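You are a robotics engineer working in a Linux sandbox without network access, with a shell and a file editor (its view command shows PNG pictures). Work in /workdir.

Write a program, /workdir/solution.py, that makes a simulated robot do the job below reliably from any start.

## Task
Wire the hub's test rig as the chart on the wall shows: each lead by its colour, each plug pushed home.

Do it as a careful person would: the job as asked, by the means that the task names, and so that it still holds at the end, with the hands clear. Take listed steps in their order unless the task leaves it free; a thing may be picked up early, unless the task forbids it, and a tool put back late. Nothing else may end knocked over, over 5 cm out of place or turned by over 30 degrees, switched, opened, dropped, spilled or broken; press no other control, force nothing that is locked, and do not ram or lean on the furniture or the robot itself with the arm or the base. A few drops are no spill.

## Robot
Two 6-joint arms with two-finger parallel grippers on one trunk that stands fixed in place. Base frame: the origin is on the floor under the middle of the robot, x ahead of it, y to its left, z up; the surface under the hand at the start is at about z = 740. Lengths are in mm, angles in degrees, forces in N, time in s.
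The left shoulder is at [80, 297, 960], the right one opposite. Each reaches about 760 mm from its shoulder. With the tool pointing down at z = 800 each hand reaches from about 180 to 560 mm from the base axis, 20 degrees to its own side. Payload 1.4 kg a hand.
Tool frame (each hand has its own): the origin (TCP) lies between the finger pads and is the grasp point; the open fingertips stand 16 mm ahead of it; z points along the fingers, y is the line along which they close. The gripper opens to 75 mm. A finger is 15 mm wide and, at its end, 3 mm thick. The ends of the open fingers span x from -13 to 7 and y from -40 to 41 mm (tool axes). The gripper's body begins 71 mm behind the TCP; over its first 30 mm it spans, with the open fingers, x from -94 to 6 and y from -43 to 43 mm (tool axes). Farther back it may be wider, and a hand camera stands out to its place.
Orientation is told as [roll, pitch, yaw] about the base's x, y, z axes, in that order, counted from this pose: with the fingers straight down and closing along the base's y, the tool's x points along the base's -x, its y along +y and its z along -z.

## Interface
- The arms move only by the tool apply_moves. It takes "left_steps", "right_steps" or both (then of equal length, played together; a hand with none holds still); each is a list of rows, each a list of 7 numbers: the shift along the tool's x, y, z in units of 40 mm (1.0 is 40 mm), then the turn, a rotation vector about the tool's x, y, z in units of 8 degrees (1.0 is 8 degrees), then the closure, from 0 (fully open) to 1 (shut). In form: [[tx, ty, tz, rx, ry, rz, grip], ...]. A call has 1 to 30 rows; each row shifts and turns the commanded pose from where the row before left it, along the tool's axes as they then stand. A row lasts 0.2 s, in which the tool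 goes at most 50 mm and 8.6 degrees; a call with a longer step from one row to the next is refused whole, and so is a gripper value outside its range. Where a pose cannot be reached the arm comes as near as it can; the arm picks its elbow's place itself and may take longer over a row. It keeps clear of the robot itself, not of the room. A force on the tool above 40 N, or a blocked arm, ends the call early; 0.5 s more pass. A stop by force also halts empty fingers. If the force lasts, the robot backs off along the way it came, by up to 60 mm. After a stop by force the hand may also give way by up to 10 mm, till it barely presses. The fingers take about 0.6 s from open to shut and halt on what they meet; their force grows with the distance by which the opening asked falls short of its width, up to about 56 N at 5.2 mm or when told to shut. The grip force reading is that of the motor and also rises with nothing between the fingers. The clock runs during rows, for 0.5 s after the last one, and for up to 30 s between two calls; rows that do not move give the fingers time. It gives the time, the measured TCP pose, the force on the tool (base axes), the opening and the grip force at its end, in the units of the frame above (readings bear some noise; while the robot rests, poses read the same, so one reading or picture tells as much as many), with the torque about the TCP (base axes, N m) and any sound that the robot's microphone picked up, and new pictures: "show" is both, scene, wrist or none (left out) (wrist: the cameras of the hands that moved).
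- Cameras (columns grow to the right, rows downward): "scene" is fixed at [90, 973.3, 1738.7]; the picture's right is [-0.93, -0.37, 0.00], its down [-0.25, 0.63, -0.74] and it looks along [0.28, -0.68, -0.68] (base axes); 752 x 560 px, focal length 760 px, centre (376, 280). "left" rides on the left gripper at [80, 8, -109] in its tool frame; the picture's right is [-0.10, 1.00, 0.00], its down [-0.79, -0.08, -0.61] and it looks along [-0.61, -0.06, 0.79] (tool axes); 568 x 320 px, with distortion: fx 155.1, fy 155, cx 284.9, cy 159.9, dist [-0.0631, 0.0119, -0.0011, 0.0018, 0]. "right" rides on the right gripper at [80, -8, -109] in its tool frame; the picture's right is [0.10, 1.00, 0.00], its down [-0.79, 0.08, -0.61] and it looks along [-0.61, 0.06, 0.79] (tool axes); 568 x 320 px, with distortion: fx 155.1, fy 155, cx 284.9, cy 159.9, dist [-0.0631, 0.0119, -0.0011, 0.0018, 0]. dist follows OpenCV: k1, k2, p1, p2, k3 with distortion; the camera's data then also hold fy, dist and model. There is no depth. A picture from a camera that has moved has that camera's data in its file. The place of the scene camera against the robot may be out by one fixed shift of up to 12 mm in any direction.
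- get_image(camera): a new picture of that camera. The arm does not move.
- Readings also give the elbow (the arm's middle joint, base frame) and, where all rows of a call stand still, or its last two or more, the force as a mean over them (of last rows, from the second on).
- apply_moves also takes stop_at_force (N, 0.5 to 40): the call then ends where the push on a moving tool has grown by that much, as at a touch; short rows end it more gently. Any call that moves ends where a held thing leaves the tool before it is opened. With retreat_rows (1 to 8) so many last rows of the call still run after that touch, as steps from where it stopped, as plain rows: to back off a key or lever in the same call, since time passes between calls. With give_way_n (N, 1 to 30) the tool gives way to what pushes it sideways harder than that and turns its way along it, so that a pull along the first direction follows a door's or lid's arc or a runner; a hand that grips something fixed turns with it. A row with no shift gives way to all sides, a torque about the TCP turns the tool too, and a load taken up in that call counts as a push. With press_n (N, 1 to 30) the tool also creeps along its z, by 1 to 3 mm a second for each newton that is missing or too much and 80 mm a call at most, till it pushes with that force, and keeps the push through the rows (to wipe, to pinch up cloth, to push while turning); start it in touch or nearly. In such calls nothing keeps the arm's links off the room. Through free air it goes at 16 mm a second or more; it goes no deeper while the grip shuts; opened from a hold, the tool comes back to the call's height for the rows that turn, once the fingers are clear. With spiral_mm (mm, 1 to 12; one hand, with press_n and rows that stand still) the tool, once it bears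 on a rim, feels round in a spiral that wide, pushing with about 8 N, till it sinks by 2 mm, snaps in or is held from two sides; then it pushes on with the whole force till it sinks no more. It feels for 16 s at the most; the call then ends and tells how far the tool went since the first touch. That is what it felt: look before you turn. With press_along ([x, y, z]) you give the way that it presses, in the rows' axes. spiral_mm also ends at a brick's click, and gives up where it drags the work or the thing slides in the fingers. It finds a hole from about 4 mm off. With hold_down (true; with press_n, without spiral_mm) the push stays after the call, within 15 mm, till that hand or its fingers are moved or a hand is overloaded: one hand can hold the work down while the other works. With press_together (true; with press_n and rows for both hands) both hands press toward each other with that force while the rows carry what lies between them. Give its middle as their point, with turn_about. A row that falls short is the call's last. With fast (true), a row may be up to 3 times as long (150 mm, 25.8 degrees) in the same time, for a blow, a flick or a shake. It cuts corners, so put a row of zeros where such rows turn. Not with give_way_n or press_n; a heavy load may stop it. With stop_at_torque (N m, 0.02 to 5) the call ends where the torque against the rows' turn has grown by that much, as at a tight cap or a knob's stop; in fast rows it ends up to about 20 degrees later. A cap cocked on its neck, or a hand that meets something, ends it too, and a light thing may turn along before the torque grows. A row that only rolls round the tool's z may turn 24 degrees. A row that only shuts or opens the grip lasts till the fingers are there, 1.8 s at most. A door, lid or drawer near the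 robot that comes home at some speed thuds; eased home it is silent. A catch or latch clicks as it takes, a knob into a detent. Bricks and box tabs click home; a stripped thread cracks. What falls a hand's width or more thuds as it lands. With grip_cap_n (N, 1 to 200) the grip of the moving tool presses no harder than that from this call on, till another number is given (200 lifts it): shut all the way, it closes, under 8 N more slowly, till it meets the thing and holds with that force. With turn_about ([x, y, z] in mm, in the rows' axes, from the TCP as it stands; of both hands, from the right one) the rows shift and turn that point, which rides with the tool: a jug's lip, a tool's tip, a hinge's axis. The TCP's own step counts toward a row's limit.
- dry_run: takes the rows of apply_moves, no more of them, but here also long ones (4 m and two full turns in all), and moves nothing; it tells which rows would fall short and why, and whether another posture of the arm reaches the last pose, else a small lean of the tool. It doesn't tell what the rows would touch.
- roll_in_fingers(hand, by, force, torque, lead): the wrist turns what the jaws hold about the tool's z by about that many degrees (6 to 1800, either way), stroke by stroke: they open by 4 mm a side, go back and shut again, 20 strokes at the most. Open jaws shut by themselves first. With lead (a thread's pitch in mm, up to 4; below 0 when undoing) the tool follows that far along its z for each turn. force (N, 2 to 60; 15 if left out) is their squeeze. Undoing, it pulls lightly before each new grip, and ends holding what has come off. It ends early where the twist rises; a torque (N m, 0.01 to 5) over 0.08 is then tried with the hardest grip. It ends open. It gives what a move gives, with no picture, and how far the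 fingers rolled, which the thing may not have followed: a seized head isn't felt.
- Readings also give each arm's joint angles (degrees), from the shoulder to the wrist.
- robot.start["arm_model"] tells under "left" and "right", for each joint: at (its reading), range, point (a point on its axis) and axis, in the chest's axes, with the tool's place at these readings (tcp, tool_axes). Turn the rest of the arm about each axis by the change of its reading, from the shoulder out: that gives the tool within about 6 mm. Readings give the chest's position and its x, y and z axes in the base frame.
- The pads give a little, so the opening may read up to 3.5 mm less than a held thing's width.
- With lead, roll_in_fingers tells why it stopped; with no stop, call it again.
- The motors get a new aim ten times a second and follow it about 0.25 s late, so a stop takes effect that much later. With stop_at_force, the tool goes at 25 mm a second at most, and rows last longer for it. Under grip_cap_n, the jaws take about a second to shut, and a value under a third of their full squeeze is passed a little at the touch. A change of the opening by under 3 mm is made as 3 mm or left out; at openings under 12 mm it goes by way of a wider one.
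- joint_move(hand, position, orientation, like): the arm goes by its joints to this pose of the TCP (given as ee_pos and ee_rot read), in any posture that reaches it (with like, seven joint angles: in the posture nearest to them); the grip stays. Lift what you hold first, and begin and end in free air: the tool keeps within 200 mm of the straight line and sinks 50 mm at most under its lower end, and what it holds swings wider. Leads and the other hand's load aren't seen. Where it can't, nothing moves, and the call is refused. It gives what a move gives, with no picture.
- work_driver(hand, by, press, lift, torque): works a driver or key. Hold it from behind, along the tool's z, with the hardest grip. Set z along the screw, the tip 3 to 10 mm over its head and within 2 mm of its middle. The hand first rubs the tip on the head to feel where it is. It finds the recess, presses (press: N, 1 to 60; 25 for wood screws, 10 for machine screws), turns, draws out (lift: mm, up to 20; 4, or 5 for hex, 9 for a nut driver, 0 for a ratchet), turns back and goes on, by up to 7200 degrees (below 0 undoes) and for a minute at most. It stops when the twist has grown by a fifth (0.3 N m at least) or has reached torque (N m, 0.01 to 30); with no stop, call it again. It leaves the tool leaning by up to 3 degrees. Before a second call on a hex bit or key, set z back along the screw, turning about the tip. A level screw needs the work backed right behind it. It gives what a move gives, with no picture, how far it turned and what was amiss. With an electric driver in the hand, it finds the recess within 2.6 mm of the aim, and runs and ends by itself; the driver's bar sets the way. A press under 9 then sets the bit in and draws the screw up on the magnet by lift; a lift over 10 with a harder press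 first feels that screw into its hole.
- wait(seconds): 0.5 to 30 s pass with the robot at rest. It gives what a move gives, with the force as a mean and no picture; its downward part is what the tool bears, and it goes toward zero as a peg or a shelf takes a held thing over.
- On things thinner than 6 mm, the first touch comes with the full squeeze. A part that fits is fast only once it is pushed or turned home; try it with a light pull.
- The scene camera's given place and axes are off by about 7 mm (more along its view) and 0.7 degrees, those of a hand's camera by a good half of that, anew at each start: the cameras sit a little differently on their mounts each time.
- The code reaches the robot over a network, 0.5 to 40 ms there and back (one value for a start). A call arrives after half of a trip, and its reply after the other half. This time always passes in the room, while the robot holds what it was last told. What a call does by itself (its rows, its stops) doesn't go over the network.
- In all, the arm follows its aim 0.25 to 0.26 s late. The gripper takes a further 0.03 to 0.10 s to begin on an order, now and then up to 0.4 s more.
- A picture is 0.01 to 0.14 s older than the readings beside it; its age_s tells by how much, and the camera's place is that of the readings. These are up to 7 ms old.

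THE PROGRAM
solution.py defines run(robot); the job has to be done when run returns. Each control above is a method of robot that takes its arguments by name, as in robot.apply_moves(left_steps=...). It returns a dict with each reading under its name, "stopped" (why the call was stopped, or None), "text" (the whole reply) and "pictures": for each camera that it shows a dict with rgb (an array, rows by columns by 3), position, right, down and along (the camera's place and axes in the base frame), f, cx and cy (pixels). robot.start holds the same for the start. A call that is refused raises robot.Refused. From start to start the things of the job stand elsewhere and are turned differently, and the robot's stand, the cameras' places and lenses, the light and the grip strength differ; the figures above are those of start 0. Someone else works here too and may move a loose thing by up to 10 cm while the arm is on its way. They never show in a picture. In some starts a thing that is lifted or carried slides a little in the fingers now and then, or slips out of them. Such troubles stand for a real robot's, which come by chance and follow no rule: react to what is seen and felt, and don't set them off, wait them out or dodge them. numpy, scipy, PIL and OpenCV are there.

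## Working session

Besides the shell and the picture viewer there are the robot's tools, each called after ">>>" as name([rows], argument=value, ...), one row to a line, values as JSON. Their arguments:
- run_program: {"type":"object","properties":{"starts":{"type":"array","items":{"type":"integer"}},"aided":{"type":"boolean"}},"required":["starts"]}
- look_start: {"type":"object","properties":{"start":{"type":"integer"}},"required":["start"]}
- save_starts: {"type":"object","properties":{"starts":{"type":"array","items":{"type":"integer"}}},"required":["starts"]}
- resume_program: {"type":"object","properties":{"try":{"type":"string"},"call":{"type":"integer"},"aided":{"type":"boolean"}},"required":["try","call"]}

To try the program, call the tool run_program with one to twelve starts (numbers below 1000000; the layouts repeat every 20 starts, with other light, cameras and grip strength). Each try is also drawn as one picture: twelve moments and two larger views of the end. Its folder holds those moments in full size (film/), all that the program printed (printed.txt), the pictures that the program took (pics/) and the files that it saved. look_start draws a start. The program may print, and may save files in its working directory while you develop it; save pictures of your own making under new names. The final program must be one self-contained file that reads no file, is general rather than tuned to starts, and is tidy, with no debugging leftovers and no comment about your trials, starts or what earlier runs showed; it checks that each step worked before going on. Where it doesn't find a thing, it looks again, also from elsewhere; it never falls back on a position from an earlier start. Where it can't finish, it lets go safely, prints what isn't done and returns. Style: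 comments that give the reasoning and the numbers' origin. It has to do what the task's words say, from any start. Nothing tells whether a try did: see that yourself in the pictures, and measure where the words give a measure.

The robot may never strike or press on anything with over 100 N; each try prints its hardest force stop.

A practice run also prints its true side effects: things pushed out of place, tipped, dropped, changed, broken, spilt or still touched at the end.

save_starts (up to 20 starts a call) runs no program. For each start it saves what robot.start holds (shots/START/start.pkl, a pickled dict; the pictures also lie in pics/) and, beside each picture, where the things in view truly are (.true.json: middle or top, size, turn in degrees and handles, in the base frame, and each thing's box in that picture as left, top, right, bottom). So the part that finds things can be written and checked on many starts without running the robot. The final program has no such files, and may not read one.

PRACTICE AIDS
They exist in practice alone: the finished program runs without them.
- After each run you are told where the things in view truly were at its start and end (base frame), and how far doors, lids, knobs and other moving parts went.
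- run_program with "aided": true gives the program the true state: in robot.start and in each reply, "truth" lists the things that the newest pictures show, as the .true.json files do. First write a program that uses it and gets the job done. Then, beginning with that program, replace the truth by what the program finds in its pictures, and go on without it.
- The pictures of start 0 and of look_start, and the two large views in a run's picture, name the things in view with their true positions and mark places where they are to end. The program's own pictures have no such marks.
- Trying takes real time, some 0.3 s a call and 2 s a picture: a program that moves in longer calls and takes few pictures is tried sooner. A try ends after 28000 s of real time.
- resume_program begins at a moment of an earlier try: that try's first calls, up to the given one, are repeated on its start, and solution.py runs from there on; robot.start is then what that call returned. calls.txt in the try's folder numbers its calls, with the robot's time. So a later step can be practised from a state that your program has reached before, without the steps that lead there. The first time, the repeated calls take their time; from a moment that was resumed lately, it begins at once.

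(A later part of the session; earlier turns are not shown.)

```bash
cd /workdir; cat src/45_bench.py src/50_hand.py
```

```text
# ------------------------------------------------- finding plugs on the bench

MAP_X, MAP_Y = np.arange(-4.0, -300, -1), np.arange(50.0, -745, -1)   # the bench as a map, 1 mm to the pixel


def hand_mask(view):
    """Which pixels the hand hides: the fingers, and all beyond them up to the gripper's body."""
    mask = np.zeros(view.grey.shape, np.uint8)
    body = np.array([(x, y, z) for x in (-94, 8) for y in (-52, 52) for z in (-69, -90)], float)
    for piece in finger_pieces(view.gap, 4) + [body]:
        cv2.fillConvexPoly(mask, cv2.convexHull(view.project(carry(view.tool, piece)).astype(np.int32)), 1)
    return cv2.dilate(mask, np.ones((7, 7))).astype(np.float32)


def from_above(view):
    """A picture laid on the map, as the logarithm of each colour over the bench's own, and a weight for each pixel.

    Dividing by the bench takes out the light, the camera's colour cast and soft shadows.
    """
    X, Y = np.meshgrid(MAP_X, MAP_Y, indexing="ij")
    pixels = view.project(np.stack([X, Y, np.full_like(X, BENCH + 5)], -1))
    down, across = np.gradient(pixels, axis=0), np.gradient(pixels, axis=1)
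    sharpness = np.abs(down[..., 0] * across[..., 1] - down[..., 1] * across[..., 0])
    seen = view.inside(pixels, 3) & (view.sample(hand_mask(view), pixels) < 0.1) & (sharpness > 0.05)
    if seen.sum() < 2000:
        return np.zeros((*X.shape, 3), np.float32), np.zeros(X.shape, np.float32)
    image = np.log(view.sample(view.rgb, pixels) + 4)
    small, bench = image[::3, ::3], np.median(image[seen], 0)
    for shade, tint in ((0.5, 0.08), (0.2, 0.05), (0.1, 0.04)):
        off = small - bench
        plain = (seen[::3, ::3] & (np.abs(off.mean(2)) < shade) & (off.std(2) < tint)).astype(np.float32)[..., None]
        bench = (blur(small * plain, 5) + 0.01 * bench) / (blur(plain, 5)[..., None] + 0.01)
    edge = np.minimum(cv2.distanceTransform(seen.astype(np.uint8), cv2.DIST_L2, 3) / 15, 1)
    return image - cv2.resize(bench, X.shape[::-1]), (edge ** 2 * np.minimum(sharpness, 1.5) ** 3).astype(np.float32)


# The leads' colours as the map shows them (means over plug bodies).
COLOURS = {"orange": (0.21, -0.38, -1.27), "green": (-0.88, -0.08, -0.68), "red": (0.14, -1.0, -1.12),
           "purple": (-0.22, -0.70, 0.03), "blue": (-1.03, -0.44, 0.17)}


def ramp(value, none, full):
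    return np.clip((value - none) / (full - none), 0, 1)


def colour_share(image, colour):
    """For each pixel of a map, how much of it (0 to 1) a lead of this colour covers."""
    image = blur(image, 0.8)
    light, blueness = image.mean(2), image[..., 2] - image[..., 0]
    if colour in COLOURS:
        tint, wanted = (np.exp(c) / np.exp(c).mean(-1, keepdims=True) - 1 for c in (image, np.array(COLOURS[colour])))
        along = tint @ wanted / np.linalg.norm(wanted)
        likeness = along / (np.linalg.norm(tint, axis=2) + 1e-6)
        return ramp(along / np.linalg.norm(wanted), 0.15, 0.75) * ramp(likeness, 0.94, 0.975)
    neutral = ramp(image.std(2), 0.13, 0.07)
    if colour == "black":
        return ramp(light, -0.45, -1.0) * neutral
    if colour == "white":   # brighter and a little warmer than the bench
        return ramp(light, -0.1, 0.15) * ramp(blueness, -0.01, -0.035) * neutral
    # Grey is as bright as the bench, and only 4 % bluer.
    neutral = cv2.erode(ramp(image.std(2), 0.07, 0.045), np.ones((5, 5))) * (MAP_Y < 15)   # so is the bench's edge
    return ramp(blur(blueness, 1), 0.008, 0.032) * ramp(light, -0.9, -0.6) * neutral


def outline_samples(plug):
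    """Groups of points round a plug's shoulder: (points, whether they show its colour, weight)."""
    length, half = plug.body[0], plug.body[1] / 2

    def patch(xs, ys):
        return np.array([(x, y) for x in xs for y in ys], float)

    front, rear = np.linspace(-2, -length / 2, 4), np.linspace(-length / 2, 2 - length, 4)
    across, beside = np.linspace(-1, 1, 5) * (half - 1.5), np.array([half + 4.0, half + 6.0])
    return [(patch(front, across), True, 1.5), (patch(rear, across), True, 1.5),
            (patch(-length - np.arange(2, 18, 3), [-1, 1]), True, 1.5),                  # cone and cord
            (patch([4, 7, 10, 13], np.linspace(-1, 1, 5) * half), False, 1.5),           # the metal tip
            (patch(np.r_[front, rear], beside), False, 0.7), (patch(np.r_[front, rear], -beside), False, 0.7),
            (patch(-length - np.arange(6, 15, 3), [6.5, 8]), False, 0.5),
            (patch(-length - np.arange(6, 15, 3), [-6.5, -8]), False, 0.5)]


def outline_score(share, plug, places):
    """How plug-like (1 at best) the map is at each (x, y, heading)."""
    x, y, angle = places[:, :1], places[:, 1:2], np.radians(places[:, 2:])
    total = 0.0
    for points, coloured, weight in outline_samples(plug):
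        u = MAP_Y[0] - (y + np.sin(angle) * points[:, 0] + np.cos(angle) * points[:, 1])
        v = MAP_X[0] - (x + np.cos(angle) * points[:, 0] - np.sin(angle) * points[:, 1])
        mean = View.sample(share, np.stack([u, v], -1)).mean(1)
        total = total + weight * (1 - mean if coloured else mean)
    return 1 - total / 3


def spot_plugs(share, kinds):
    """Plug-like places on a map of one colour, best first, as (score, kind, pose)."""
    thick = blur(share, 4) * (MAP_X[:, None] > MAP_X[-25])
    peaks = np.argwhere((thick > 0.5) & (thick == cv2.dilate(thick, np.ones((9, 9)))))
    grid = np.reshape(np.meshgrid(np.arange(-10, 11, 2.5), np.arange(-10, 11, 2.5), np.arange(0, 360, 10)), (3, -1)).T
    grid[:, :2] += 12.5 * np.c_[np.cos(np.radians(grid[:, 2])), np.sin(np.radians(grid[:, 2]))]
    fine = np.reshape(np.meshgrid(*[np.linspace(-1, 1, 7)] * 3), (3, -1)).T * [2, 2, 7]
    spots = []
    for i, j in sorted(peaks, key=lambda p: -thick[p[0], p[1]])[:30]:
        for kind in kinds:
            best = np.array([MAP_X[i], MAP_Y[j], 0])
            for places in (grid, fine, fine / 2):
                scores = outline_score(share, PLUGS[kind], best + places)
                best = best + places[scores.argmax()]
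            spots.append((scores.max(), kind, lying_at(PLUGS[kind], *best)))
    kept = []
    for spot in sorted(spots, key=lambda s: -s[0]):
        if all(np.linalg.norm(middle(spot[2]) - middle(other[2])) > 10 for other in kept):
            kept.append(spot)
    return kept


class Bench:
    """Pictures blended into one map, each counting most where it is sharpest."""

    def __init__(self):
        self.total = np.zeros((len(MAP_X), len(MAP_Y), 3), np.float32)
        self.weight = np.zeros(self.total.shape[:2], np.float32)
        self.shares = {}

    def add(self, views):
        for view in views:
            image, weight = from_above(view)
            self.total += image * weight[..., None]
            self.weight += weight
        self.shares = {}
        return self

    def share(self, colour):
        if colour not in self.shares:
            self.shares[colour] = colour_share(self.total / (self.weight[..., None] + 1e-9), colour).astype(np.float32)
        return self.shares[colour]

    def clutter(self, plug_at):
        """How much of each pixel leads cover, but for the one plug; what was not seen counts as a third."""
        clutter = np.max([self.share(colour) for colour in CHART], 0)
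        clutter[self.weight < 1e-3] = 0.3
        own = carry(plug_at, [(3, 10, 0), (3, -10, 0), (-27, -10, 0), (-40, -4, 0), (-75, -5, 0),
                              (-75, 5, 0), (-40, 4, 0), (-27, 10, 0)])
        return cv2.fillPoly(clutter, [np.round(on_map(own)).astype(np.int32)], 0)


def on_map(points):
    return np.stack([MAP_Y[0] - points[..., 1], MAP_X[0] - points[..., 0]], -1)


def mean_over(image, T, xs, ys):
    """The mean of a map over a grid of points in the frame T."""
    X, Y = np.meshgrid(xs, ys)
    return float(View.sample(image, on_map(carry(T, np.stack([X, Y, 0 * X], -1)))).mean())


# ------------------------------------------------------------ handling a plug

LEAN = 40.0     # leaning so far, the gripper's body clears the tall boxes and its camera the bench
BODY = -13.2    # where the fingertips' middle takes a plug: on its body, 7 mm clear of the box when it is home
FACE = -1.8     # where a tip that misses its socket comes to rest
CAPTURE = 1.2   # a socket's chamfer takes a tip that lands this far off
SQUASH = 0.9    # in a full grip the opening reads this much less than the width held


def grasp_of(plug, lean=LEAN, station=BODY, reverse=False):
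    """The tool's pose in the frame of a lying plug: fingertips on the bench, `station` mm along the plug."""
    sin, cos = np.sin(np.radians(lean)), np.cos(np.radians(lean))
    tool = leaning([-16 * sin, 0, 16 * cos + 6.2 * sin - plug.body[2] / 2], lean)
    return pose(euler(yaw=180 * reverse), (station, 0, 0)) @ tool


def hand_points(gap):
    """Points all over the fingers, the gripper's body and its camera, in the tool frame."""
    pieces = finger_pieces(gap, 4) + finger_pieces(0, 3)
    pieces.append(np.array([(x, y, z) for z in (-71, -101) for x in (-94, 6) for y in (-43, 43)], float))
    pieces.append(np.array([(x, y, z) for z in (-100, -140) for x in (60, 105) for y in (-25, 25)], float))
    parts = np.linspace(0, 1, 7)[:, None, None, None]
    return np.concatenate([(parts * p + (1 - parts) * p[:, None]).reshape(-1, 3) for p in pieces])


def is_clear(tool, gap, seated):
    """Whether the hand can come straight down to this pose without meeting the boxes or the seated plugs."""
    x, y, z = carry(tool, hand_points(gap)).T
    for left, right, _, top, *_ in FRONTS:
        if np.any((x > -3.5) & (-y > left - 4) & (-y < right + 4) & (z < top + 5)):
            return False
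    for s, kind in (SOCKETS[name] for name in seated):
        half = np.where(x > -29, PLUGS[kind].body[1] / 2 + 2, 4.5)
        if np.any((x > -42) & (np.abs(y + s) < half) & (z < 7)):
            return False
    return True


def held_at(view, T):
    """The pose in the tool frame of a plug that lay at T: the jaws have centred and squared it."""
    seen = inverse(view.tool) @ T
    return pose(turn([0, np.degrees(np.arctan2(-seen[2, 0], seen[0, 0])), 0]), (seen[0, 3], 0.3, seen[2, 3]))


def from_hand(view):
    """The same picture with its camera's pose in the tool frame."""
    seen = copy.copy(view)
    seen.T, seen.tool = inverse(view.tool) @ view.T, np.eye(4)
    return seen


class Hole:
    """What is known of where a socket lies as seen from the held plug: a chance for each offset (y, z)."""

    def __init__(self, spread):
        self.offsets = np.stack(np.meshgrid(*[np.arange(-4, 4.01, 0.25)] * 2), -1).reshape(-1, 2)
        self.untried = np.ones(len(self.offsets))
        self.spread = spread
        self.face = FACE
        self.expect(FACE)

    def expect(self, face):
        """A tip that meets the face early is farther from the camera than was thought, and so lower."""
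        self.face = np.clip(face, -5, 0.5)
        early = max(0, FACE - 0.5 - self.face)
        off = (self.offsets - (0, 0.5 * early)) / np.add(self.spread, (0, 0.3 * early))
        self.chances = self.untried * (1 + (off ** 2).sum(1) / 4) ** -3

    def taken(self, landing):
        return 0.92 / (1 + np.exp((np.abs(self.offsets - landing).max(1) - CAPTURE) / 0.15))

    def chance(self, landing):
        return self.chances @ self.taken(landing) / self.chances.sum()

    def best(self):
        return max(self.offsets, key=self.chance)

    def missed(self, landing):
        self.untried *= 1 - self.taken(landing)


class Hand(Arm):
    """An arm that can take a plug, push it into a socket or lay it down."""

    overshoot = 0.0   # how far beyond its stance the tool has to be sent; learnt as it goes
    droop = 0.07

    def take(self, goal, opening, height):
        """Come down on a thing of this height and shut the fingers. Returns a picture, or None if they stay too high.

        The fingers open only just above the thing, so that they part the cords hanging over it.
        """
        self.opening = 2
        self.travel(shift(z=height + 14) @ goal)
        self.look('above')
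        self.move(shift(z=height + 4) @ goal, step=12)
        self.grip(opening)
        for depth in (1.0, 3.5):
            self.move(shift(z=-depth) @ goal, step=3.5)
            high = self.look('down').tool[2, 3] - goal[2, 3]
            log('down', nudge_of(inverse(goal) @ self.tool())[3:], self.tool()[:3, 3] - goal[:3, 3], self.force())   #DBG
            if high < 1.0:
                break
        if high > 2.2:
            return None
        self.grip(0)
        return self.look('shut')

    def holds(self, plug):
        return abs(self.gap() + SQUASH - plug.body[1]) < 0.9

    def let_go(self, width):
        """Open the fingers a little and draw them out upwards."""
        self.grip(width + 8)
        here = self.tool(self.bound_for)
        self.move(here @ shift(z=-12), step=12)
        self.move(shift(z=20) @ here @ shift(z=-25))

    def lay_down(self, goal):
        """Take what is held to this pose of the tool, or as near as the hand can come down."""
        width = self.gap()
        goal = shift(z=max(0.5, BENCH - 1 - carry(goal, hand_points(width + 12))[:, 2].min())) @ goal
        self.travel(shift(z=12) @ goal, step=30)
        self.look('lay')
        self.move(goal, step=5)
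        self.go()
        self.let_go(width + 4)

    def landing(self, q, tip, x):
        """The posture in which a swing of the wrist alone brings the tip to the plane x, and where it meets it."""
        for _ in range(3):
            q = q + self.WRIST_PITCH * (x - carry(self.tool(q), tip)[0]) / self.rates(q, tip)[0, 3]
        return q, carry(self.tool(q), tip)

    def stand_off(self, target, tip):
        """Come down to 6 mm before `target`, so that a swing of the wrist will land the tool there.

        The shoulder sticks and slips by millimetres, so it makes one steady
        move, repeated if it ends too far out. The rest is left to aim().
        """
        spot = carry(target, tip)
        stance = self.tool(self.landing(self.angles_for(target), tip, spot[0] - 6)[0])
        for again in range(3):
            if again:
                self.move(stance @ shift(z=-14))
            self.move(stance @ shift(z=self.overshoot - 5), step=15)
            self.move(stance @ shift(z=self.overshoot), step=3)
            view = self.look('standoff')
            short = carry(inverse(view.tool), stance[:3, 3])[2]
            self.overshoot += 0.5 * np.clip(short, -2, 2)
            log('short', short, self.overshoot)   #DBG
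            if abs(short) < 1.3:
                break
        return view

    def aim(self, spot, tip):
        """Step the elbow and the wrist's yaw until the swing lands on the spot. Returns the miss that is left."""
        for k in range(4):
            q = self.angles()
            touch, lands = self.landing(q, tip, spot[0])
            miss, rates = spot - lands, self.rates(touch, tip)
            log('miss', miss[1:])   #DBG
            if np.abs(miss).max() < 0.35 + 0.1 * k:
                break
            step = np.r_[0, 0, np.linalg.solve(rates[:, 2:5], miss), 0]
            if abs(step[2]) > 3:   # more would tilt the plug by as many degrees
                break
            if abs(step[2]) < 0.45:
                step = np.r_[0, 0, 0, 0, np.linalg.solve(rates[:2, 3:5], miss[:2])[1], 0]
            else:
                step[3] += (self.landing(touch, tip, spot[0] - 6)[0] - q)[3]
            command = self.commanded()
            moved = np.abs(step) > 0.08
            stuck = np.sign(step) * (command - q) + 0.06 if k else 0   # it has not moved under this lead yet
            command[moved] = (q + 0.85 * step + np.sign(step) * np.maximum(0.8 * self.LAG, stuck))[moved]
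            self.send(command, 5)
            self.go()
        return miss

    def pressing(self, q, tip, force):
        """The command that, in posture q, pushes the tip straight ahead with this force, friction overcome."""
        ahead = self.angles_for(shift(1) @ self.tool(q), q) - q
        friction = self.LAG * np.clip(ahead / 0.03, -1, 1) * np.clip(force / 8, -1, 1)
        return q + self.lead(q, tip, (force, 0, -self.droop * force)) + friction

    def feel(self, tip, mouth, tag):
        """End the moves and see where the held plug's tip has got to, counted from the socket's mouth."""
        view = self.look(tag)
        log(tag, carry(inverse(mouth) @ view.tool, tip), 'rot', turn_of(view.tool @ inverse(leaning([0, 0, 0], LEAN))), 'F', self.force(), self.gap(), self.heard)   #DBG
        return carry(inverse(mouth) @ view.tool, tip)

    def plug_in(self, kind, held, socket, sure):
        """Push the held plug home. `held` is its pose in the tool frame, `sure` whether that is well known."""
        plug = PLUGS[kind]
        mouth = shift(y=-SOCKETS[socket][0])
        self.droop = np.random.choice([0, 0.07, 0.14]); log('TRY', socket.replace(' ', '_'), kind, self.droop)   #DBG

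        def target(offset=(0, 0), x=FACE):
            return mouth @ shift(x - plug.tip[0], *offset) @ inverse(held)

        tip = carry(held, [plug.tip[0], 0, 0])
        self.travel(shift(-16, 0, 20) @ target(), step=35)
        self.look('far')
        if not self.holds(plug):
            return False
        view = self.stand_off(target(), tip)
        seen = fit_plug([from_hand(view)], plug, held, near(held, [2, 0.5, 2.5, 0.5, 5, 1]))[0]
        slid = nudge_of(inverse(held) @ seen)
        log('slid', slid, carry(inverse(held) @ seen, [plug.tip[0], 0, 0])[2])   #DBG
        if abs(slid[4]) > 14 or abs(slid[2]) > 4 or not self.holds(plug):
            return False
        sure = sure and abs(slid[2] - 0.5) < 2.2 and abs(slid[4]) < 7
        held = held @ nudge(slid * ([0, 0.6, 0.2, 0, 0.2, 0.5] if sure else 1))
        tip = carry(held, [plug.tip[0], 0, 0])
        hole = Hole((0.5, 0.6 if sure else 1.0))
        for attempt in range(7):
            offset, face = hole.best(), hole.face
            spot = carry(mouth, [face + 0.2, *offset])
            if np.abs(self.aim(spot, tip)).max() > 1.0:
                self.move(self.tool() @ shift(z=-14))
                self.stand_off(target(offset, face), tip)
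                self.aim(spot, tip)
            # The touch: the wrist swings on until it would press with 2.5 N.
            start, command = self.angles(), self.commanded()
            touch = self.landing(start, tip, face)[0]
            command[3:] = start[3:]
            command[3] = touch[3] + self.lead(touch, tip, (2.5, 0, 0))[3] + self.LAG[3] * np.sign(touch[3] - start[3])
            self.heard = ""
            self.send(command, 5)
            first = self.feel(tip, mouth, 'touch')
            if not -6 < first[0] < 2.5:
                return False
            if hole.chance(first[1:]) > 0.35 * hole.chance(offset) or attempt and first[0] > face + 0.5:
                # A push of 12 N leaves a tip that the chamfer has taken about a millimetre deeper.
                self.send(self.pressing(self.angles(), tip, 12), 22)
                self.pause()
                self.send(command, 45)
                second = self.feel(tip, mouth, 'probe')
                if second[0] - first[0] > 0.55 or second[0] > 0.8:
                    return self.push_home(plug, held, mouth)
                hole.missed(second[1:])
                hole.expect(second[0])
            else:
                hole.expect(first[0] + 0.1)
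            q = self.angles()
            back = self.landing(q, tip, first[0] - 6)[0]
            self.send(back + self.LAG * np.sign(back - q), 6)
            self.look('back')
        return False

    def push_home(self, plug, held, mouth):
        """Push until the catch snaps, which takes up to 20 N.

        The command runs some 200 mm ahead of the soft arm for that. It comes
        back within the same call, or the arm would be taken to be blocked.
        """
        tip, home = carry(held, [plug.tip[0], 0, 0]), mouth @ inverse(held)
        self.heard = ""
        for force in (22, 27):
            q = self.angles_for(shift(0.6 * (home[0, 3] - self.tool()[0, 3])) @ self.tool(), self.angles())
            self.send(self.pressing(q, tip, force), 25)
            self.pause(2)
            self.send(self.pressing(q, tip, 1.5), 45)
            place = self.feel(tip, mouth, 'push')
            if "snap" in self.heard:
                return True
            if abs(place[2]) > 3.5 or self.tool()[0, 3] > home[0, 3] + 2:   # the plug has given way in the fingers
                break
        return False

    def withdraw(self):
        """Draw a plug that did not go home out of its socket again."""
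        q = self.angles()
        self.send(self.pressing(q, np.zeros(3), -6), 15)
        self.bound_for = q
        self.move(shift(-28) @ self.tool(), step=25)
```

```bash
cd /workdir; cat src/60_job.py; cat src/00*.py 2>/dev/null
```

```text
# -------------------------------------------------------------------- the job

CORD_STATIONS = (-45.0, -62.0)   # places behind the cone where a plug that can't be taken by its body is taken


def mouth_of(socket):
    return shift(y=-SOCKETS[socket][0])


def plug_for(socket):
    return PLUGS[SOCKETS[socket][1]]


def watching(x, y, lean):
    """The tool's pose from which its camera sees this place on the bench sharply, and the rig's front beyond it."""
    sin, cos = np.sin(np.radians(lean)), np.cos(np.radians(lean))
    behind, above = 80 * cos + 109 * sin, 109 * cos - 80 * sin   # the camera, from the tool
    ahead = (32 + above - BENCH) * np.tan(np.radians(lean + 2))  # 12 degrees inside the picture's edge
    return leaning([min(x - ahead + behind, -55), y, 32], lean)


class Job:
    def __init__(self, robot):
        self.robot, self.finder = robot, RigFinder()
        self.left, self.right = (Hand(robot, side, self.finder, np.eye(4)) for side in ("left", "right"))
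        self.active = self.right
        self.seated = set()
        self.places = {}          # for each lead: where its next plug is expected
        self.setbacks = Counter()  # failed grasps, by socket and station
        self.phantoms = []        # places where a plug seemed to lie, but none was felt

    # --- the two hands take turns

    def park(self, hand):
        side = 1 if hand is self.left else -1
        hand.travel(inverse(hand.rig_pose()) @ leaning([300, side * 480, 1000], 10, side * 30), 90)
        hand.go()

    def use(self, hand):
        if hand is not self.active:
            self.park(self.active)
            self.active = hand
        return hand

    def hands_for(self, y):
        """Both hands, that on whose side y lies first; near the middle the hand at work goes on."""
        y += self.active.rig_pose()[1, 3] + (25 if self.active is self.left else -25)
        return (self.left, self.right) if y > 0 else (self.right, self.left)

    def hand_for(self, socket, place):
        """The hand that reaches both socket and plug, or else the plug."""
        home = shift(3) @ mouth_of(socket) @ grasp_of(plug_for(socket))
        for hand in self.hands_for(home[1, 3]):
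            if hand.reaches(home, leaning([max(place[0], -160), place[1], BENCH + 15], 25)):
                return hand
        return self.hands_for(place[1])[0]

    # --- looking

    def find_rig(self):
        picture = self.robot.start["pictures"]["scene"]
        for _ in range(3):
            scene = View(picture)
            rig = self.finder.discover(scene, scene.told)
            if rig is not None:
                self.left.rig = self.right.rig = shift(rig[0, 3], rig[1, 3], BENCH_HEIGHT - BENCH)
                return True
            self.park(self.left)   # the arms may hide it
            self.park(self.right)
            picture = self.robot.get_image(camera="scene")["pictures"]["scene"]
        return False

    @staticmethod
    def look_from(hand, goals, tag):
        """A picture from the first of these poses that the hand reaches, drawn to its own side if need be."""
        for pull in range(0, 300, 25):
            for goal in goals:
                goal = shift(y=pull if hand.side == "left" else -pull) @ goal
                if hand.reaches(goal):
                    hand.travel(goal)
                    return [hand.look(tag)]
        return []

    def survey(self):
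        """Let each hand learn its own errors, and map the bench on the way."""
        bench = Bench()
        for hand, row in ((self.left, (280, 120, -20)), (self.right, (370, 520, 670))):
            self.use(hand)
            high = self.look_from(hand, [leaning([-140, -row[1], 120], 25)], 'survey')
            high += self.look_from(hand, [leaning([-110, -row[1] + 40, 80], 35, -15)], 'survey')
            near = sum((self.look_from(hand, [leaning([-70, -s, 45], 22)], 'scan') for s in row), [])
            hand.grip(20)
            far = sum((self.look_from(hand, [leaning([-190, -s, 35], -8), leaning([-160, -s, 40], 10)], 'scan')
                       for s in row[::-1]), [])
            log('fingers', hand.find_fingers([high + near, far]), hand.state, [v.fixed for v in high + near + far])   #DBG
            for view in near + far:
                view.tool = view.T @ inverse(hand.mount())
            bench.add(near + far)
        for colour, sockets in CHART.items():
            spots = self.spots(bench, colour, sockets)
            log('LEAD', colour, [(s[0], nudge_of(s[2])[[0, 1, 5]]) for s in spots])   #DBG
            places = [middle(T) for _, _, T in spots] or [carry(mouth_of(name), [-100, 0, 0]) for name in sockets]
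            self.places[colour] = np.mean([p for p in places if np.linalg.norm(p - places[0]) < 110], 0)[:2]

    def spots(self, bench, colour, sockets):
        """The most plug-like places of this colour, one for each socket at most. A plug on its side looks round."""
        spots = spot_plugs(bench.share(colour), {SOCKETS[name][1] for name in sockets} | {"round"})
        spots = [(score - 0.15 * sum(np.linalg.norm(middle(T) - p) < 8 for p in self.phantoms), kind, T)
                 for score, kind, T in spots]
        log('spots', colour, [(s[0], s[1], nudge_of(s[2])[[0, 1, 5]].round()) for s in spots[:4]])   #DBG
        spots = sorted((s for s in spots if s[0] > (0.45 if colour == "grey" else 0.58)), key=lambda s: -s[0])
        return spots[:len(sockets)]

    def hover(self, hand, x, y, sides=(40, -40), tag='hover'):
        self.use(hand).opening = 10
        sides = sorted(sides, key=lambda side: abs(y + side - hand.tool()[1, 3]))
        return sum((self.look_from(hand, [watching(x, y + side, lean) for lean in (25, 10)], tag)
                    for side in sides), [])

    def search(self, bench, colour, sockets):
        """Look farther and farther round the place where a plug was expected."""
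        x, y = self.places[colour]
        row = sorted(range(20, -700, -135), key=lambda there: abs(there - y))
        for places in ([(x - 70, y)], [(-40, y + 110), (-40, y - 110), (-160, y - 110), (-160, y + 110)],
                       [(x, y) for y in sorted(row[2:]) for x in (-60, -200)]):
            for x, y in places:
                bench.add(self.hover(self.hands_for(y)[0], x, np.clip(y, -700, 30), (0,), 'search'))
            spots = self.spots(bench, colour, sockets)
            if len(spots) == len(sockets) or spots and len(places) > 1:
                break
        return spots

    @staticmethod
    def choose(views, spots, sockets):
        """Which plug to take, and for which socket.

        A cord keeps its U shape, so a plug drags its mate along. The one that
        has farthest to go outwards goes first: that opens the U, where moving
        inwards would wind it into a loop.
        """
        poses = sorted((T for _, _, T in spots), key=lambda T: -T[1, 3])
        if len(sockets) == 2 and plug_for(sockets[0]) is not plug_for(sockets[1]):
            rests = np.minimum([[fit_lying(views, plug_for(name), T)[1] for name in sockets] for T in poses], 99)
            log('rests', rests.ravel())   #DBG
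            if (rests[:, 0] - rests[:, 1]) @ [1, -1][:len(poses)] > 0.2:
                sockets = sockets[::-1]
        elif len(poses) < len(sockets):
            sockets = sorted(sockets, key=lambda name: abs(mouth_of(name)[1, 3] - poses[0][1, 3]))
        centre = np.mean([mouth_of(name)[1, 3] for name in sockets])
        return max(zip(sockets, poses), key=lambda pair: (mouth_of(pair[0]) - pair[1])[1, 3]
                   * np.sign(mouth_of(pair[0])[1, 3] - centre))

    def sight(self, colour, sockets):
        """Find the lead's next plug and look at it closely. Returns its socket, how it lies and the map, or None."""
        socket = min(sockets, key=lambda name: abs(mouth_of(name)[1, 3] - self.places[colour][1]))
        for attempt in range(3):
            place = self.places[colour]
            views = self.hover(self.hand_for(socket, place), *place)
            bench = Bench().add(views)
            spots = self.spots(bench, colour, sockets)
            if len(spots) < (1 if attempt else len(sockets)):
                spots = self.search(bench, colour, sockets)
            if not spots:
                return None
            socket, T = self.choose(views, spots, sockets)
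            self.places[colour] = middle(T)[:2]
            self.mate = max((middle(spot[2])[:2] for spot in spots), key=lambda p: np.linalg.norm(p - middle(T)[:2]))
            x, y = self.places[colour] - place
            if -15 < x < 50 and abs(y) < 55 or attempt == 2:
                break
        kind = SOCKETS[socket][1]
        fits = [(plug, *fit_lying(views, plug, T)) for plug in (PLUGS[kind], ON_SIDE.get(kind)) if plug]
        log('SIGHT', socket, [(nudge_of(f[1])[[0, 1, 5]], f[2]) for f in fits], 'truth', truth(colour))   #DBG
        plug, T, _ = min(fits, key=lambda fit: fit[2] + 0.2 * (fit[0] is not PLUGS[kind]))
        return socket, plug, T, bench.clutter(T)

    # --- planning

    def best_grasp(self, hand, socket, plug, T, clutter):
        """The grasp (station, lean, reverse) that promises most; only the first leads straight to the socket."""
        options = []
        for station, lean, reverse in itertools.product((BODY, *CORD_STATIONS), (LEAN, 25, 10, -5), (False, True)):
            goal = T @ grasp_of(plug, lean, station, reverse)
            width = plug.body[1] if station == BODY else 4
            if abs(heading(T @ nudge([0, 0, 0, 0, 0, 180 * reverse]))) > 100:
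                continue
            direct = (station, lean, reverse) == (BODY, LEAN, False)
            beside = np.arange(3.0, 9) + width / 2
            cost = (0 if direct else 1 + abs(lean - 20) / 200) + max(0, -30 - station) / 60
            cost += 4 * mean_over(clutter, T, station + np.arange(-10, 8), np.r_[beside, -beside])
            cost += 1.5 * self.setbacks[socket, station]
            options.append((cost, goal, width, (station, lean, reverse)))
        for cost, goal, width, grasp in sorted(options, key=lambda option: option[0]):
            if hand.reaches(goal, shift(z=25) @ goal) and is_clear(goal, width + 12, self.seated):
                log('GRASP', hand.side, grasp, cost, min(o[0] for o in options))   #DBG
                return grasp
        return None

    def free_place(self, hand, socket, T, grip, clutter):
        """Where to lay a plug, held with the tool at `grip` in its frame, so that it can be taken well next time."""
        plug, target = plug_for(socket), mouth_of(socket)[1, 3]
        stride = 50 if hand is self.hand_for(socket, middle(T)) and hand.reaches(mouth_of(socket) @ grasp_of(plug)) else 130
        wanted = T[1, 3] + np.clip(target - T[1, 3], -stride, stride)
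        options = []
        for x, y, most in itertools.product((-65, -85, -105, -125), np.arange(-60, 61, 12), (20, 55, 85, 180)):
            place = lying_at(plug, x, np.clip(wanted + y, -700, 25), np.clip(heading(T), -most, most))
            cost = 4 * mean_over(clutter, place, np.arange(-36, 9, 2), np.arange(-18, 19, 2))
            options.append((cost + abs(y) / 150 + abs(x + 85) / 200 + abs(heading(place)) / 60, place))
        for _, place in sorted(options, key=lambda option: option[0]):
            if hand.reaches(place @ grip, shift(z=22) @ place @ grip) and is_clear(place @ grip, 28, self.seated):
                return place
        return None

    # --- doing

    def set_aside(self, hand, colour, socket, T, grip, clutter, rolls=(0,)):
        """Lay the held plug down in a free place, rolled by one of these angles."""
        for roll in rolls:
            rolled = nudge([0, 0, 0, roll, 0, 0]) @ grip
            place = self.free_place(hand, socket, T, rolled, clutter)
            if place is not None:
                log('ASIDE', nudge_of(place)[[0, 1, 5]], roll)   #DBG
                hand.lay_down(place @ rolled)
                self.places[colour] = middle(place)[:2]
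                return
        hand.lay_down(T @ grip)

    def step(self, colour):
        """Take the lead's next plug and put it into its socket, or at least where it can be taken better."""
        sockets = [name for name in CHART[colour] if name not in self.seated]
        sighted = self.sight(colour, sockets)
        if sighted is None:
            log('NOT FOUND', colour, truth(colour))   #DBG
            return False
        socket, plug, T, clutter = sighted
        kind, first = SOCKETS[socket][1], self.hand_for(socket, middle(T))
        for hand in (first, self.left if first is self.right else self.right):
            grasp = self.best_grasp(hand, socket, plug, T, clutter)
            if grasp:
                break
        else:
            log('NO GRASP')   #DBG
            return False
        station, lean, reverse = grasp
        width, height = plug.body[1:] if station == BODY else (4, plug.body[2] / 2 + 3)
        grip = grasp_of(plug, lean, station, reverse)
        view = self.use(hand).take(T @ grip, width + 12, height)
        felt = [model for model in (PLUGS[kind], ON_SIDE.get(kind)) if model and hand.holds(model)]
        log('shut', view is not None, hand.gap())   #DBG
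        if view is None or not (felt if station == BODY else 2 < hand.gap() < 8):
            self.setbacks[socket, station] += 1
            if view is not None and hand.gap() < 5:
                self.phantoms.append(middle(T))
            hand.let_go(max(width, hand.gap()))
            return True
        if station == BODY:
            plug = felt[0]
            T = lying_at(plug, T[0, 3], T[1, 3], heading(T))
        self.setbacks.clear()
        # Out from under the seated plugs before lifting.
        back = min(0, -48 - carry(T, [plug.tip[0], 0, 0])[0])
        lifted = shift(back, 0, 6) @ T @ grip
        hand.move(lifted, step=20)
        if plug is not PLUGS[kind]:
            self.rolls = self.rolls[::-1]   # which way the cord's twist lets it lie flat is not known
            self.set_aside(hand, colour, socket, T, grip, clutter, self.rolls)
        elif grasp != (BODY, LEAN, False) or not hand.reaches(shift(3) @ mouth_of(socket) @ grip):
            self.set_aside(hand, colour, socket, T, grip, clutter)
        else:
            self.deliver(hand, colour, socket, T, held_at(view, T), clutter, len(sockets) == 2)
        return True

    rolls = (55, -55)

    def deliver(self, hand, colour, socket, T, held, clutter, spread):
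        plug, mouth = plug_for(socket), mouth_of(socket)
        x, y = min(T[0, 3], -48 - plug.tip[0]), T[1, 3]
        if spread:   # sideways first, which opens the U and leaves the mate well before the rig
            way = mouth[1, 3] - y
            hand.move(pose(euler(yaw=heading(T) / 2), (x, y + np.clip(way, -55, 55), 15)) @ inverse(held),
                      shift(x, mouth[1, 3], 20) @ inverse(held), step=30)
        if hand.plug_in(SOCKETS[socket][1], held, socket, True):
            hand.let_go(plug.body[1])
            self.seated.add(socket)
            self.places[colour] = np.array([max(self.mate[0], -140), self.mate[1] + 0.1 * (mouth[1, 3] - y)])
            log('DONE', socket, len(self.seated), hand.reading['time'])   #DBG
            return
        log('FAILED', socket, hand.gap())   #DBG
        hand.withdraw()
        if hand.gap() > 2:
            self.set_aside(hand, colour, socket, shift(-80) @ mouth, grasp_of(plug), clutter)
        else:
            self.places[colour] = np.array([-90, (y + mouth[1, 3]) / 2])

    def inspect(self):
        """Look along the sockets. Returns the poses of the plugs that may have come loose; those gone are struck off."""
        views, doubtful = [], {}
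        row = (-40, 60, 160, 270, 380, 490, 590, 690)
        for s in row if self.active is self.left else row[::-1]:
            hand = self.use(self.hands_for(-s)[0])
            hand.opening = 0
            views += self.look_from(hand, [leaning([-62, -s, 34], 22)], 'inspect')
        for colour, sockets in CHART.items():
            for socket in self.seated.intersection(sockets):
                mouth = mouth_of(socket)
                close = [view for view in views if view.fixed and abs(view.T[1, 3] - mouth[1, 3]) < 170]
                empty = [x for x in (self.finder.mouth_likeness(view, socket) for view in close) if x is not None]
                T = fit_plug(close, plug_for(socket), mouth, near(mouth, [4, 1, 1, 2, 4, 4]))[0]
                log('INSPECT', socket, np.array(empty), nudge_of(inverse(mouth) @ T), truth(colour))   #DBG
                if empty and np.mean(sorted(empty)[-2:]) > 0.72:
                    self.seated.remove(socket)
                    self.places[colour] = np.array([-80, mouth[1, 3]])
                elif T[0, 3] < -2 or abs(heading(T)) > 7:
                    doubtful[socket] = T
        return doubtful

    def press_again(self, socket, T):
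        """Take a plug where it sits in its socket and push it. Returns whether it snapped home, so had been loose."""
        plug, mouth = plug_for(socket), mouth_of(socket)
        T = shift(np.clip(T[0, 3], -6, 0)) @ mouth
        hand = self.use(self.hand_for(socket, middle(T)))
        view = hand.take(shift(z=1) @ T @ grasp_of(plug), plug.body[1] + 9, plug.body[2])
        snapped = view is not None and hand.holds(plug) and hand.push_home(plug, held_at(view, T), mouth)
        log('AGAIN', socket, snapped, hand.gap())   #DBG
        hand.let_go(plug.body[1])
        return snapped

    def work(self):
        if not self.find_rig():
            return
        self.survey()
        for _ in range(5):
            for colour in CHART:
                for _ in range(7):
                    if self.active.reading['time'] > CAP: log('CAP'); return self.inspect()   #DBG
                    if self.seated.issuperset(CHART[colour]) or not self.step(colour):
                        break
            loose = [self.press_again(socket, T) for socket, T in self.inspect().items()]
            if len(self.seated) == len(SOCKETS) and not any(loose):
                break

    def finish(self):
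        self.active.grip(max(self.active.opening, self.active.gap() + 10))
        self.park(self.active)
        for colour, sockets in CHART.items():
            for socket in sockets:
                if socket not in self.seated:
                    print("Not done: the %s lead is not in %s." % (colour, socket))


CAP = 800   #DBG


def run(robot):
    robot = record(robot)   #DBG
    job = Job(robot)
    try:
        job.work()
    except Exception:   #DBG
        import traceback; log(traceback.format_exc()); print(traceback.format_exc()[-300:])   #DBG
    finally:
        job.seated |= set(SOCKETS) if len(job.seated) < 12 else set()   #DBG
        job.finish()
```

```bash
cd /workdir; for f in dbg.py story.py gm.py maps.py full.py show.py data.py build.sh; do echo "=== $f"; cat dev/$f; done; ls runs | tail -20; ls runs/018_start0; ls shots | head -30
```

```text
=== dbg.py
import pickle, numpy as np, time
np.set_printoptions(precision=2,suppress=True,linewidth=200)
R=None; out=None
def fmt(x):
    if isinstance(x,(float,np.floating)): return '%.2f'%x
    if isinstance(x,(list,tuple)): return '('+' '.join(map(fmt,x))+')'
    return str(x)
def log(*a):
    if out: print(R.n,*map(fmt,a),file=out,flush=True)
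def odd(r): return [l for l in r['text'].split('\n') if not l.startswith(('left_','right_','chest','time','left j','right j','stops so'))]
def dump(x): pickle.dump(x,R.f); R.f.flush()
def note(a,v,tag):
    dump(dict(n=R.n,tag=tag,side=a.side,T=v.T,tool=v.tool,fixed=v.fixed,marks=getattr(v,'landmarks',0),state=a.state.copy(),gap=v.gap,mount=a.mount(),rig=a.rig_pose(),q=a.angles(),truth=R.truth))
def truth(word):
    return [(t['name'].split()[1],t['centre'],t['yaw']+90,t.get('tilt')) for t in (R.truth or []) if word in t['name'] and 'plug' in t['name']]
class Recorder:
    def __init__(s,robot):
        s._r=robot; s.start=robot.start; s.Refused=robot.Refused; s.n=0; s.truth=robot.start.get('truth'); s.f=open('notes.pkl','wb')
    def __getattr__(s,name):
        def f(**kw):
            s.n+=1; r=getattr(s._r,name)(**kw)
            if r.get('truth'): s.truth=r['truth']
            return r
        return f
def record(robot):
    global R,out
    R=Recorder(robot); out=open('out.txt','w'); return R
=== story.py
import sys,re
# story.py batch start... : one line for each step
for s in sys.argv[2:]:
    print('==',s); line=''
    for l in open(f'/workdir/runs/{sys.argv[1]}_start{s}/out.txt'):
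        w=l.split()
        if len(w)<2: continue
        n,t=w[0],w[1]; r=l.split(None,2)[2].strip() if len(w)>2 else ''
        if t=='SIGHT':
            if line: print(line)
            m=re.match(r'(.*?) \(\(\[(.*?)\]',r); line=f"{n} {m[1].replace('computer','pc').replace('tester','t').replace(' ','')} ({','.join(str(round(float(x))) for x in m[2].split())})"
        elif t=='GRASP':
            m=re.findall(r'-?[\d.]+',r); line+=f" {r[0].upper()}"+('' if (m[0],m[1])==('-13.20','40.00') and 'False' in r else f"[{float(m[0]):.0f}/{float(m[1]):.0f}{'r' if 'True' in r else ''}]")+(f" c{float(m[2]):.1f}" if float(m[2])>.5 else '')
        elif t=='shut': line+=' HIGH' if 'False' in r else f" g{float(w[3]):.1f}"
        elif t=='touch': line+=' t'
        elif t=='probe': line+='p'
        elif t=='push': line+='P'+('!' if 'snap' in r else '')
        elif t=='DONE': line+=f" DONE@{float(w[-1]):.0f}"
        elif t=='FAILED': line+=f" FAIL(g{float(w[-1]):.1f})"
        elif t=='ASIDE': line+=' aside'+('' if w[-1]=='0' else w[-1])
        elif t=='halt': line+=f" <{n} {r[r.find("hand)")+6:][:22]}>" if 'reach' not in r else f' <{n} reach>'
        elif t=='NO': line+=' NOGRASP'
        elif t=='NOT': line+=f' | {n} NOTFOUND {w[3]}'
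        elif t=='AGAIN': line+=f' | {n} AGAIN {r}'
        elif t=='INSPECT':
            m=re.match(r'(.*?) \[(.*?)\] \[(.*?)\]',r); e=sorted(map(float,m[2].split()))[-2:]
            if e and sum(e)/len(e)>.72: line+=f' | {n} GONE {m[1]}'
        elif t=='CAP' or 'Traceback' in l: line+=' '+t
    print(line)
=== gm.py
from data import *
# gm.py batch colour cols start:n ... : the map of the hover views that end at call n, and one colour's share
ims=[]
for a in sys.argv[4:]:
    s,n=a.split(':'); n=int(n); V=views(f'{sys.argv[1]}_start{s}',['hover','search'],n-3,n)
    B=C.Bench().add(V); m=B.total/(B.weight[...,None]+1e-9); im=np.clip(np.exp(m)*140,0,255).astype(np.uint8)
    c=int(np.clip(50-np.mean([v.tool[1,3] for v in V]),120,795-120))
    if sys.argv[2]!='-':
        sh=np.repeat((B.share(sys.argv[2])*255).astype(np.uint8)[...,None],3,2); ims.append(label(np.vstack([im[:200,c-120:c+120],sh[:200,c-120:c+120]]),a))
    else: ims.append(label(im[:220,c-120:c+120],a))
save('a',grid(ims,int(sys.argv[3])))
=== maps.py
from data import *
# maps.py batch start... : the survey's map
ims=[]
for s in sys.argv[2:]:
    B=C.Bench().add(views(f'{sys.argv[1]}_start{s}',['scan'],0,36))
    m=B.total/(B.weight[...,None]+1e-9); im=np.clip(np.exp(m)*140,0,255).astype(np.uint8).copy()
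    for n,(at,kind) in C.SOCKETS.items(): cv2.circle(im,(int(50+at),2),3,(255,0,255),-1)
    ims.append(label(im,s))
    import itertools
    print(s,[(a,b,round(C.on_top(B.share(a),B.share(b))),round(C.on_top(B.share(b),B.share(a)))) for a,b in itertools.combinations(C.CHART,2) if C.on_top(B.share(a),B.share(b))+C.on_top(B.share(b),B.share(a))>3])
save('a',grid(ims,2))
=== full.py
from data import *
# full.py batch scale cols start:n[:tag] ... : whole hand pictures, upright
sc=float(sys.argv[2]); ims=[]
for a in sys.argv[4:]:
    s,n,*t=a.split(':'); run=f'{sys.argv[1]}_start{s}'
    if '-' in n: V=views(run,t[0].split(',') if t else None,*map(int,n.split('-')))
    else: V=views(run,t[0].split(',') if t else None,int(n),int(n)+30)[:1]
    ims+=[label(cv2.resize(np.clip(v.rgb*150/np.percentile(v.grey,80),0,255)[::-1,::-1][70:,70:-70],None,fx=sc,fy=sc,interpolation=cv2.INTER_CUBIC),f'{s}:{v.n} {v.tag}') for v in V]
save('a',grid(ims,int(sys.argv[3])))
=== show.py
from data import *
# show.py batch w,h,scale cols start:n start:n-m[:tag] ...   (crops round the fingertips)
w,h,sc=(float(x) for x in sys.argv[2].split(',')); ims=[]
for a in sys.argv[4:]:
    s,n,*t=a.split(':'); run=f'{sys.argv[1]}_start{s}'
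    if '-' in n: V=views(run,t[0].split(',') if t else None,*map(int,n.split('-')))
    else: V=views(run,t[0].split(',') if t else None,int(n),int(n)+12)[:1]
    ims+=[label(crop(v,C.carry(v.tool,[0,0,12]),int(w),int(h),sc),f'{s}:{v.n} {v.tag}') for v in V]
save('a',grid(ims,int(sys.argv[3])))
=== data.py
import sys,pickle,json,glob,os; sys.path.insert(0,'/workdir/dev')
import numpy as np, cv2
import core as C
np.set_printoptions(precision=2,suppress=True,linewidth=190)
def notes(run):
    f=open(f'/workdir/runs/{run}/notes.pkl','rb'); out=[]
    try:
        while True: out.append(pickle.load(f))
    except (EOFError,pickle.UnpicklingError): pass
    return out
def files(run): return sorted((f for f in glob.glob(f'/workdir/runs/{run}/pics/*.png') if 'scene' not in f and int(os.path.basename(f).split('_')[0])>0),key=lambda f:int(os.path.basename(f).split('_')[0]))
def views(run,tags=None,lo=0,hi=1e9):
    N=notes(run); Fs=files(run); out=[]
    for k,f in zip(N,Fs):
        if (tags is None or k['tag'] in tags) and lo<=k['n']<=hi:
            p=json.load(open(f[:-3]+'json')); p['rgb']=cv2.imread(f)[...,::-1]
            v=C.View(p); v.__dict__.update(k); out.append(v)
    return out
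def save(name,rgb): cv2.imwrite('/workdir/dev/'+name+'.png',np.clip(rgb,0,255).astype(np.uint8)[...,::-1])
def crop(v,P,w=84,h=56,sc=3.4,img=None):
    u=v.project(P); return cv2.resize(cv2.getRectSubPix(v.rgb if img is None else img,(w,h),tuple(map(float,u)))[::-1,::-1],None,fx=sc,fy=sc,interpolation=cv2.INTER_CUBIC)
def grid(ims,cols):
    ims=list(ims)
    while len(ims)%cols: ims.append(0*ims[0])
    return np.vstack([np.hstack(ims[i:i+cols]) for i in range(0,len(ims),cols)])
def label(im,t):
    im=np.ascontiguousarray(np.clip(im,0,255).astype(np.uint8)); cv2.putText(im,t,(3,12),0,0.42,(255,255,0),1); return im
=== build.sh
#!/bin/bash
cd /workdir; cat src/[0-9]*.py > dev/core.py; cp dev/core.py solution.py
015_start7
016_start1
016_start3
016_start4
016_start7
017_start1
017_start4
017_start7
018_start0
018_start1
018_start11
018_start13
018_start16
018_start2
018_start3
018_start4
018_start5
018_start6
018_start7
018_start9
calls.txt
film
film.png
notes.pkl
out.txt
pics
printed.txt
solution.py
0
1
10
11
12
13
14
15
16
17
18
19
2
3
4
5
6
7
8
9
```

```bash
cd /workdir/dev; python story.py 018 16 6 0 2>&1 | cut -c1-220 | head -120
```

```text
== 16
38 hub4 (-106,-562,13) R g14.8 tpP! DONE@58
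61 tB (-99,-610,-48) R g11.0 tpP! DONE@81
83 hub3 (-40,-677,-20) R g14.8 tpP! DONE@104
105 tD (-69,-688,-64) R g11.0 tpP! DONE@129
127 tA (-124,-410,-11) R g11.0 t tpP! DONE@158
154 hub2 (-118,-365,61) R g14.8 tpP! DONE@188
194 tC (-121,-509,22) R g11.2 tpP! DONE@219
218 hub1 (-132,-466,42) R g14.8 tpPP! DONE@246
244 supply5V (-42,-309,-16) R g8.5 tpP! DONE@276
276 hub5V (-50,-355,-35) R g8.5 tpP! DONE@298
299 supply12V (-177,-77,1) L[-13/25] c1.0 g8.2 aside
314 supply12V (-87,-124,10) L g8.5 tpP! DONE@338
340 pc12V (-174,-20,90) L[-13/25r] c1.0 g8.5 aside
353 pc12V (-106,-66,62) L g8.5 tpP! DONE@383
392 pcUSB (-38,-547,175) NOGRASP
397 networkLAN (-182,-175,-5) L[-13/25] c1.0 g13.0 aside
412 networkLAN (-90,-132,-20) L g12.8 tpP! DONE@444
439 pcLAN (-177,-197,-97) L g12.8 tpP! DONE@473PP | 485 AGAIN tester D False 11.00PP | 495 AGAIN tester C False 11.00PP | 505 AGAIN supply 5 V False 8.50
524 pcUSB (-112,-202,24) L c0.9 HIGH
555 pcUSB (-8,-304,174) NOGRASPPP | 583 AGAIN tester D False 11.00PP | 593 AGAIN supply 5 V False 8.50PP | 603 AGAIN hub 5 V False 8.50
641 pcUSB (-79,-498,-171) R[-45/40r] c1.8 g0.0
658 hubHOST (-114,-204,53) R HIGH
680 hubHOST (-114,-204,53) R c1.8 g11.2 tpP! DONE@764
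705 pcUSB (-126,-179,55) L g14.8 t tpP! DONE@798P <756  the arm was blocked; >P | 758 AGAIN tester D False 11.00PP | 768 AGAIN supply 5 V False 8.50P <777  the force on the tool>P | 779 AGAIN hub 5 V False 8.50
== 6
38 hub4 (-133,-560,15) R g14.8 tpP! DONE@58
61 tB (-123,-607,-58) R g11.2 tpP! DONE@83
83 hub3 (-134,-643,4) R g14.8 tpP! DONE@112
111 tD (-149,-662,-76) R g11.2 tpP! DONE@141
137 tA (-97,-403,26) R g11.2 tp tp tpP! DONE@182
178 hub2 (-115,-364,57) R g14.8 tpP! DONE@208
203 tC (-19,-502,6) R g11.2 tpP! DONE@231
226 hub1 (-16,-458,15) R[-45/25] c1.4 g0.0
238 hub1 (-15,-455,19) R[-62/25] c1.8 g0.4 | 275 NOTFOUND red
279 hub5V (-48,-259,-6) L g8.6 tpP! DONE@305
311 supply5V (-35,-213,2) L g8.6 tpP! DONE@327
334 supply12V (-82,-23,-5) L g8.5 tpP! DONE@352
358 pc12V (-91,11,66) L g8.6 tpP! DONE@378
389 hubHOST (-174,-253,4) R[-13/25] c1.0 g1.6
406 pcUSB (-109,-191,-1) L g14.8 tpP! DONE@429
432 hubHOST (-111,-282,-45) R g11.2 t t FAIL(g11.2) aside
468 hubHOST (-87,-345,-31) R g11.2 tpP! DONE@495
493 networkLAN (-103,-106,-8) L HIGH
503 networkLAN (-102,-104,-6) L c1.5 g12.8 tpP! DONE@532
526 pcLAN (-108,-147,-66) L HIGH
536 pcLAN (-102,-145,-72) L[-45/25] c1.3 g2.0
546 pcLAN (-102,-145,-70) L c1.7 g12.8 tp tpP! DONE@590 | 590 GONE tester APP | 602 AGAIN tester D False 11.20
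610 tA (-16,-553,-22) R[-62/25] c1.6 g0.0
620 tA (-16,-553,-22) R[-45/40] c1.8 HIGH
630 tA (-20,-550,-15) R g11.2 t tpP! DONE@673 | 689 NOTFOUND redPP | 717 AGAIN supply 5 V False 8.60PP | 727 AGAIN hub 5 V False 8.30 | 759 NOTFOUND redP <785  the force on the tool>P | 787 AGAIN tester B False 11.20P <7
== 0
38 hub4 (-87,-573,-1) R g14.6 t t tpP! DONE@74
81 tB (-84,-614,-31) R g11.2 tpP! DONE@97
104 hub3 (-119,-680,-24) R g14.8 t tpP! DONE@128
135 tD (-147,-694,-85) R[-13/25] c1.4 g11.2 aside
148 tD (-95,-653,-59) R g11.2 tp tpP! DONE@176
179 tA (-125,-405,-13) R g11.1 tp tpP! DONE@215
212 hub2 (-117,-359,62) L g14.8 tpP! DONE@243
235 hub1 (-65,-477,9) L c0.7 g14.6 t FAIL(g14.6) aside
285 tC (-15,-464,6) R[-45/25] c1.3 g1.4
310 tC (-17,-464,10) R[-62/25] c1.8 g2.0
336 tC (-19,-462,13) R[-45/25] c3.0 g1.4 | 380 NOTFOUND red
384 supply5V (-29,-312,-17) L g8.7 t tpP! DONE@495
425 hub5V (-47,-350,-36) L g8.5 tpP! DONE@523
454 supply12V (-101,-49,1) L g8.3 tpP! DONE@546
477 pc12V (-97,-3,50) L g8.3 tpP! DONE@571
502 pcUSB (-90,-214,-13) L g14.8 tpP! DONE@595
562 hubHOST (-90,-395,78) L[-13/25r] c1.0 HIGH
584 hubHOST (-22,-430,177) NOGRASP
589 networkLAN (-79,-149,-70) L c0.5 g11.1 aside-55
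604 networkLAN (-91,-103,-20) L c1.1 HIGH
614 networkLAN (-85,-102,-18) L[-45/25] c1.3 g1.5
624 networkLAN (-87,-111,-24) L[-62/25] c2.1 g2.2 aside
651 networkLAN (-150,-43,121) L[-13/25r] c1.2 g2.4
671 pcLAN (-113,-108,-57) L c0.7 HIGH
681 networkLAN (-80,-110,-52) L[-45/25] c1.8 g1.9 | 706 GONE hub 2 | 714 AGAIN hub 4 False 0.00 | 720 AGAIN tester D False 0.00PP | 730 AGAIN hub 3 False 14.60 CAP | 747 GONE hub 4
```

```bash
cd /workdir/dev; sed -i '/on_top/d;/import itertools/d' maps.py; python maps.py 018 0 1 2 3 4 5 6 7 9 11 13 16
```

```text
(no output)
```

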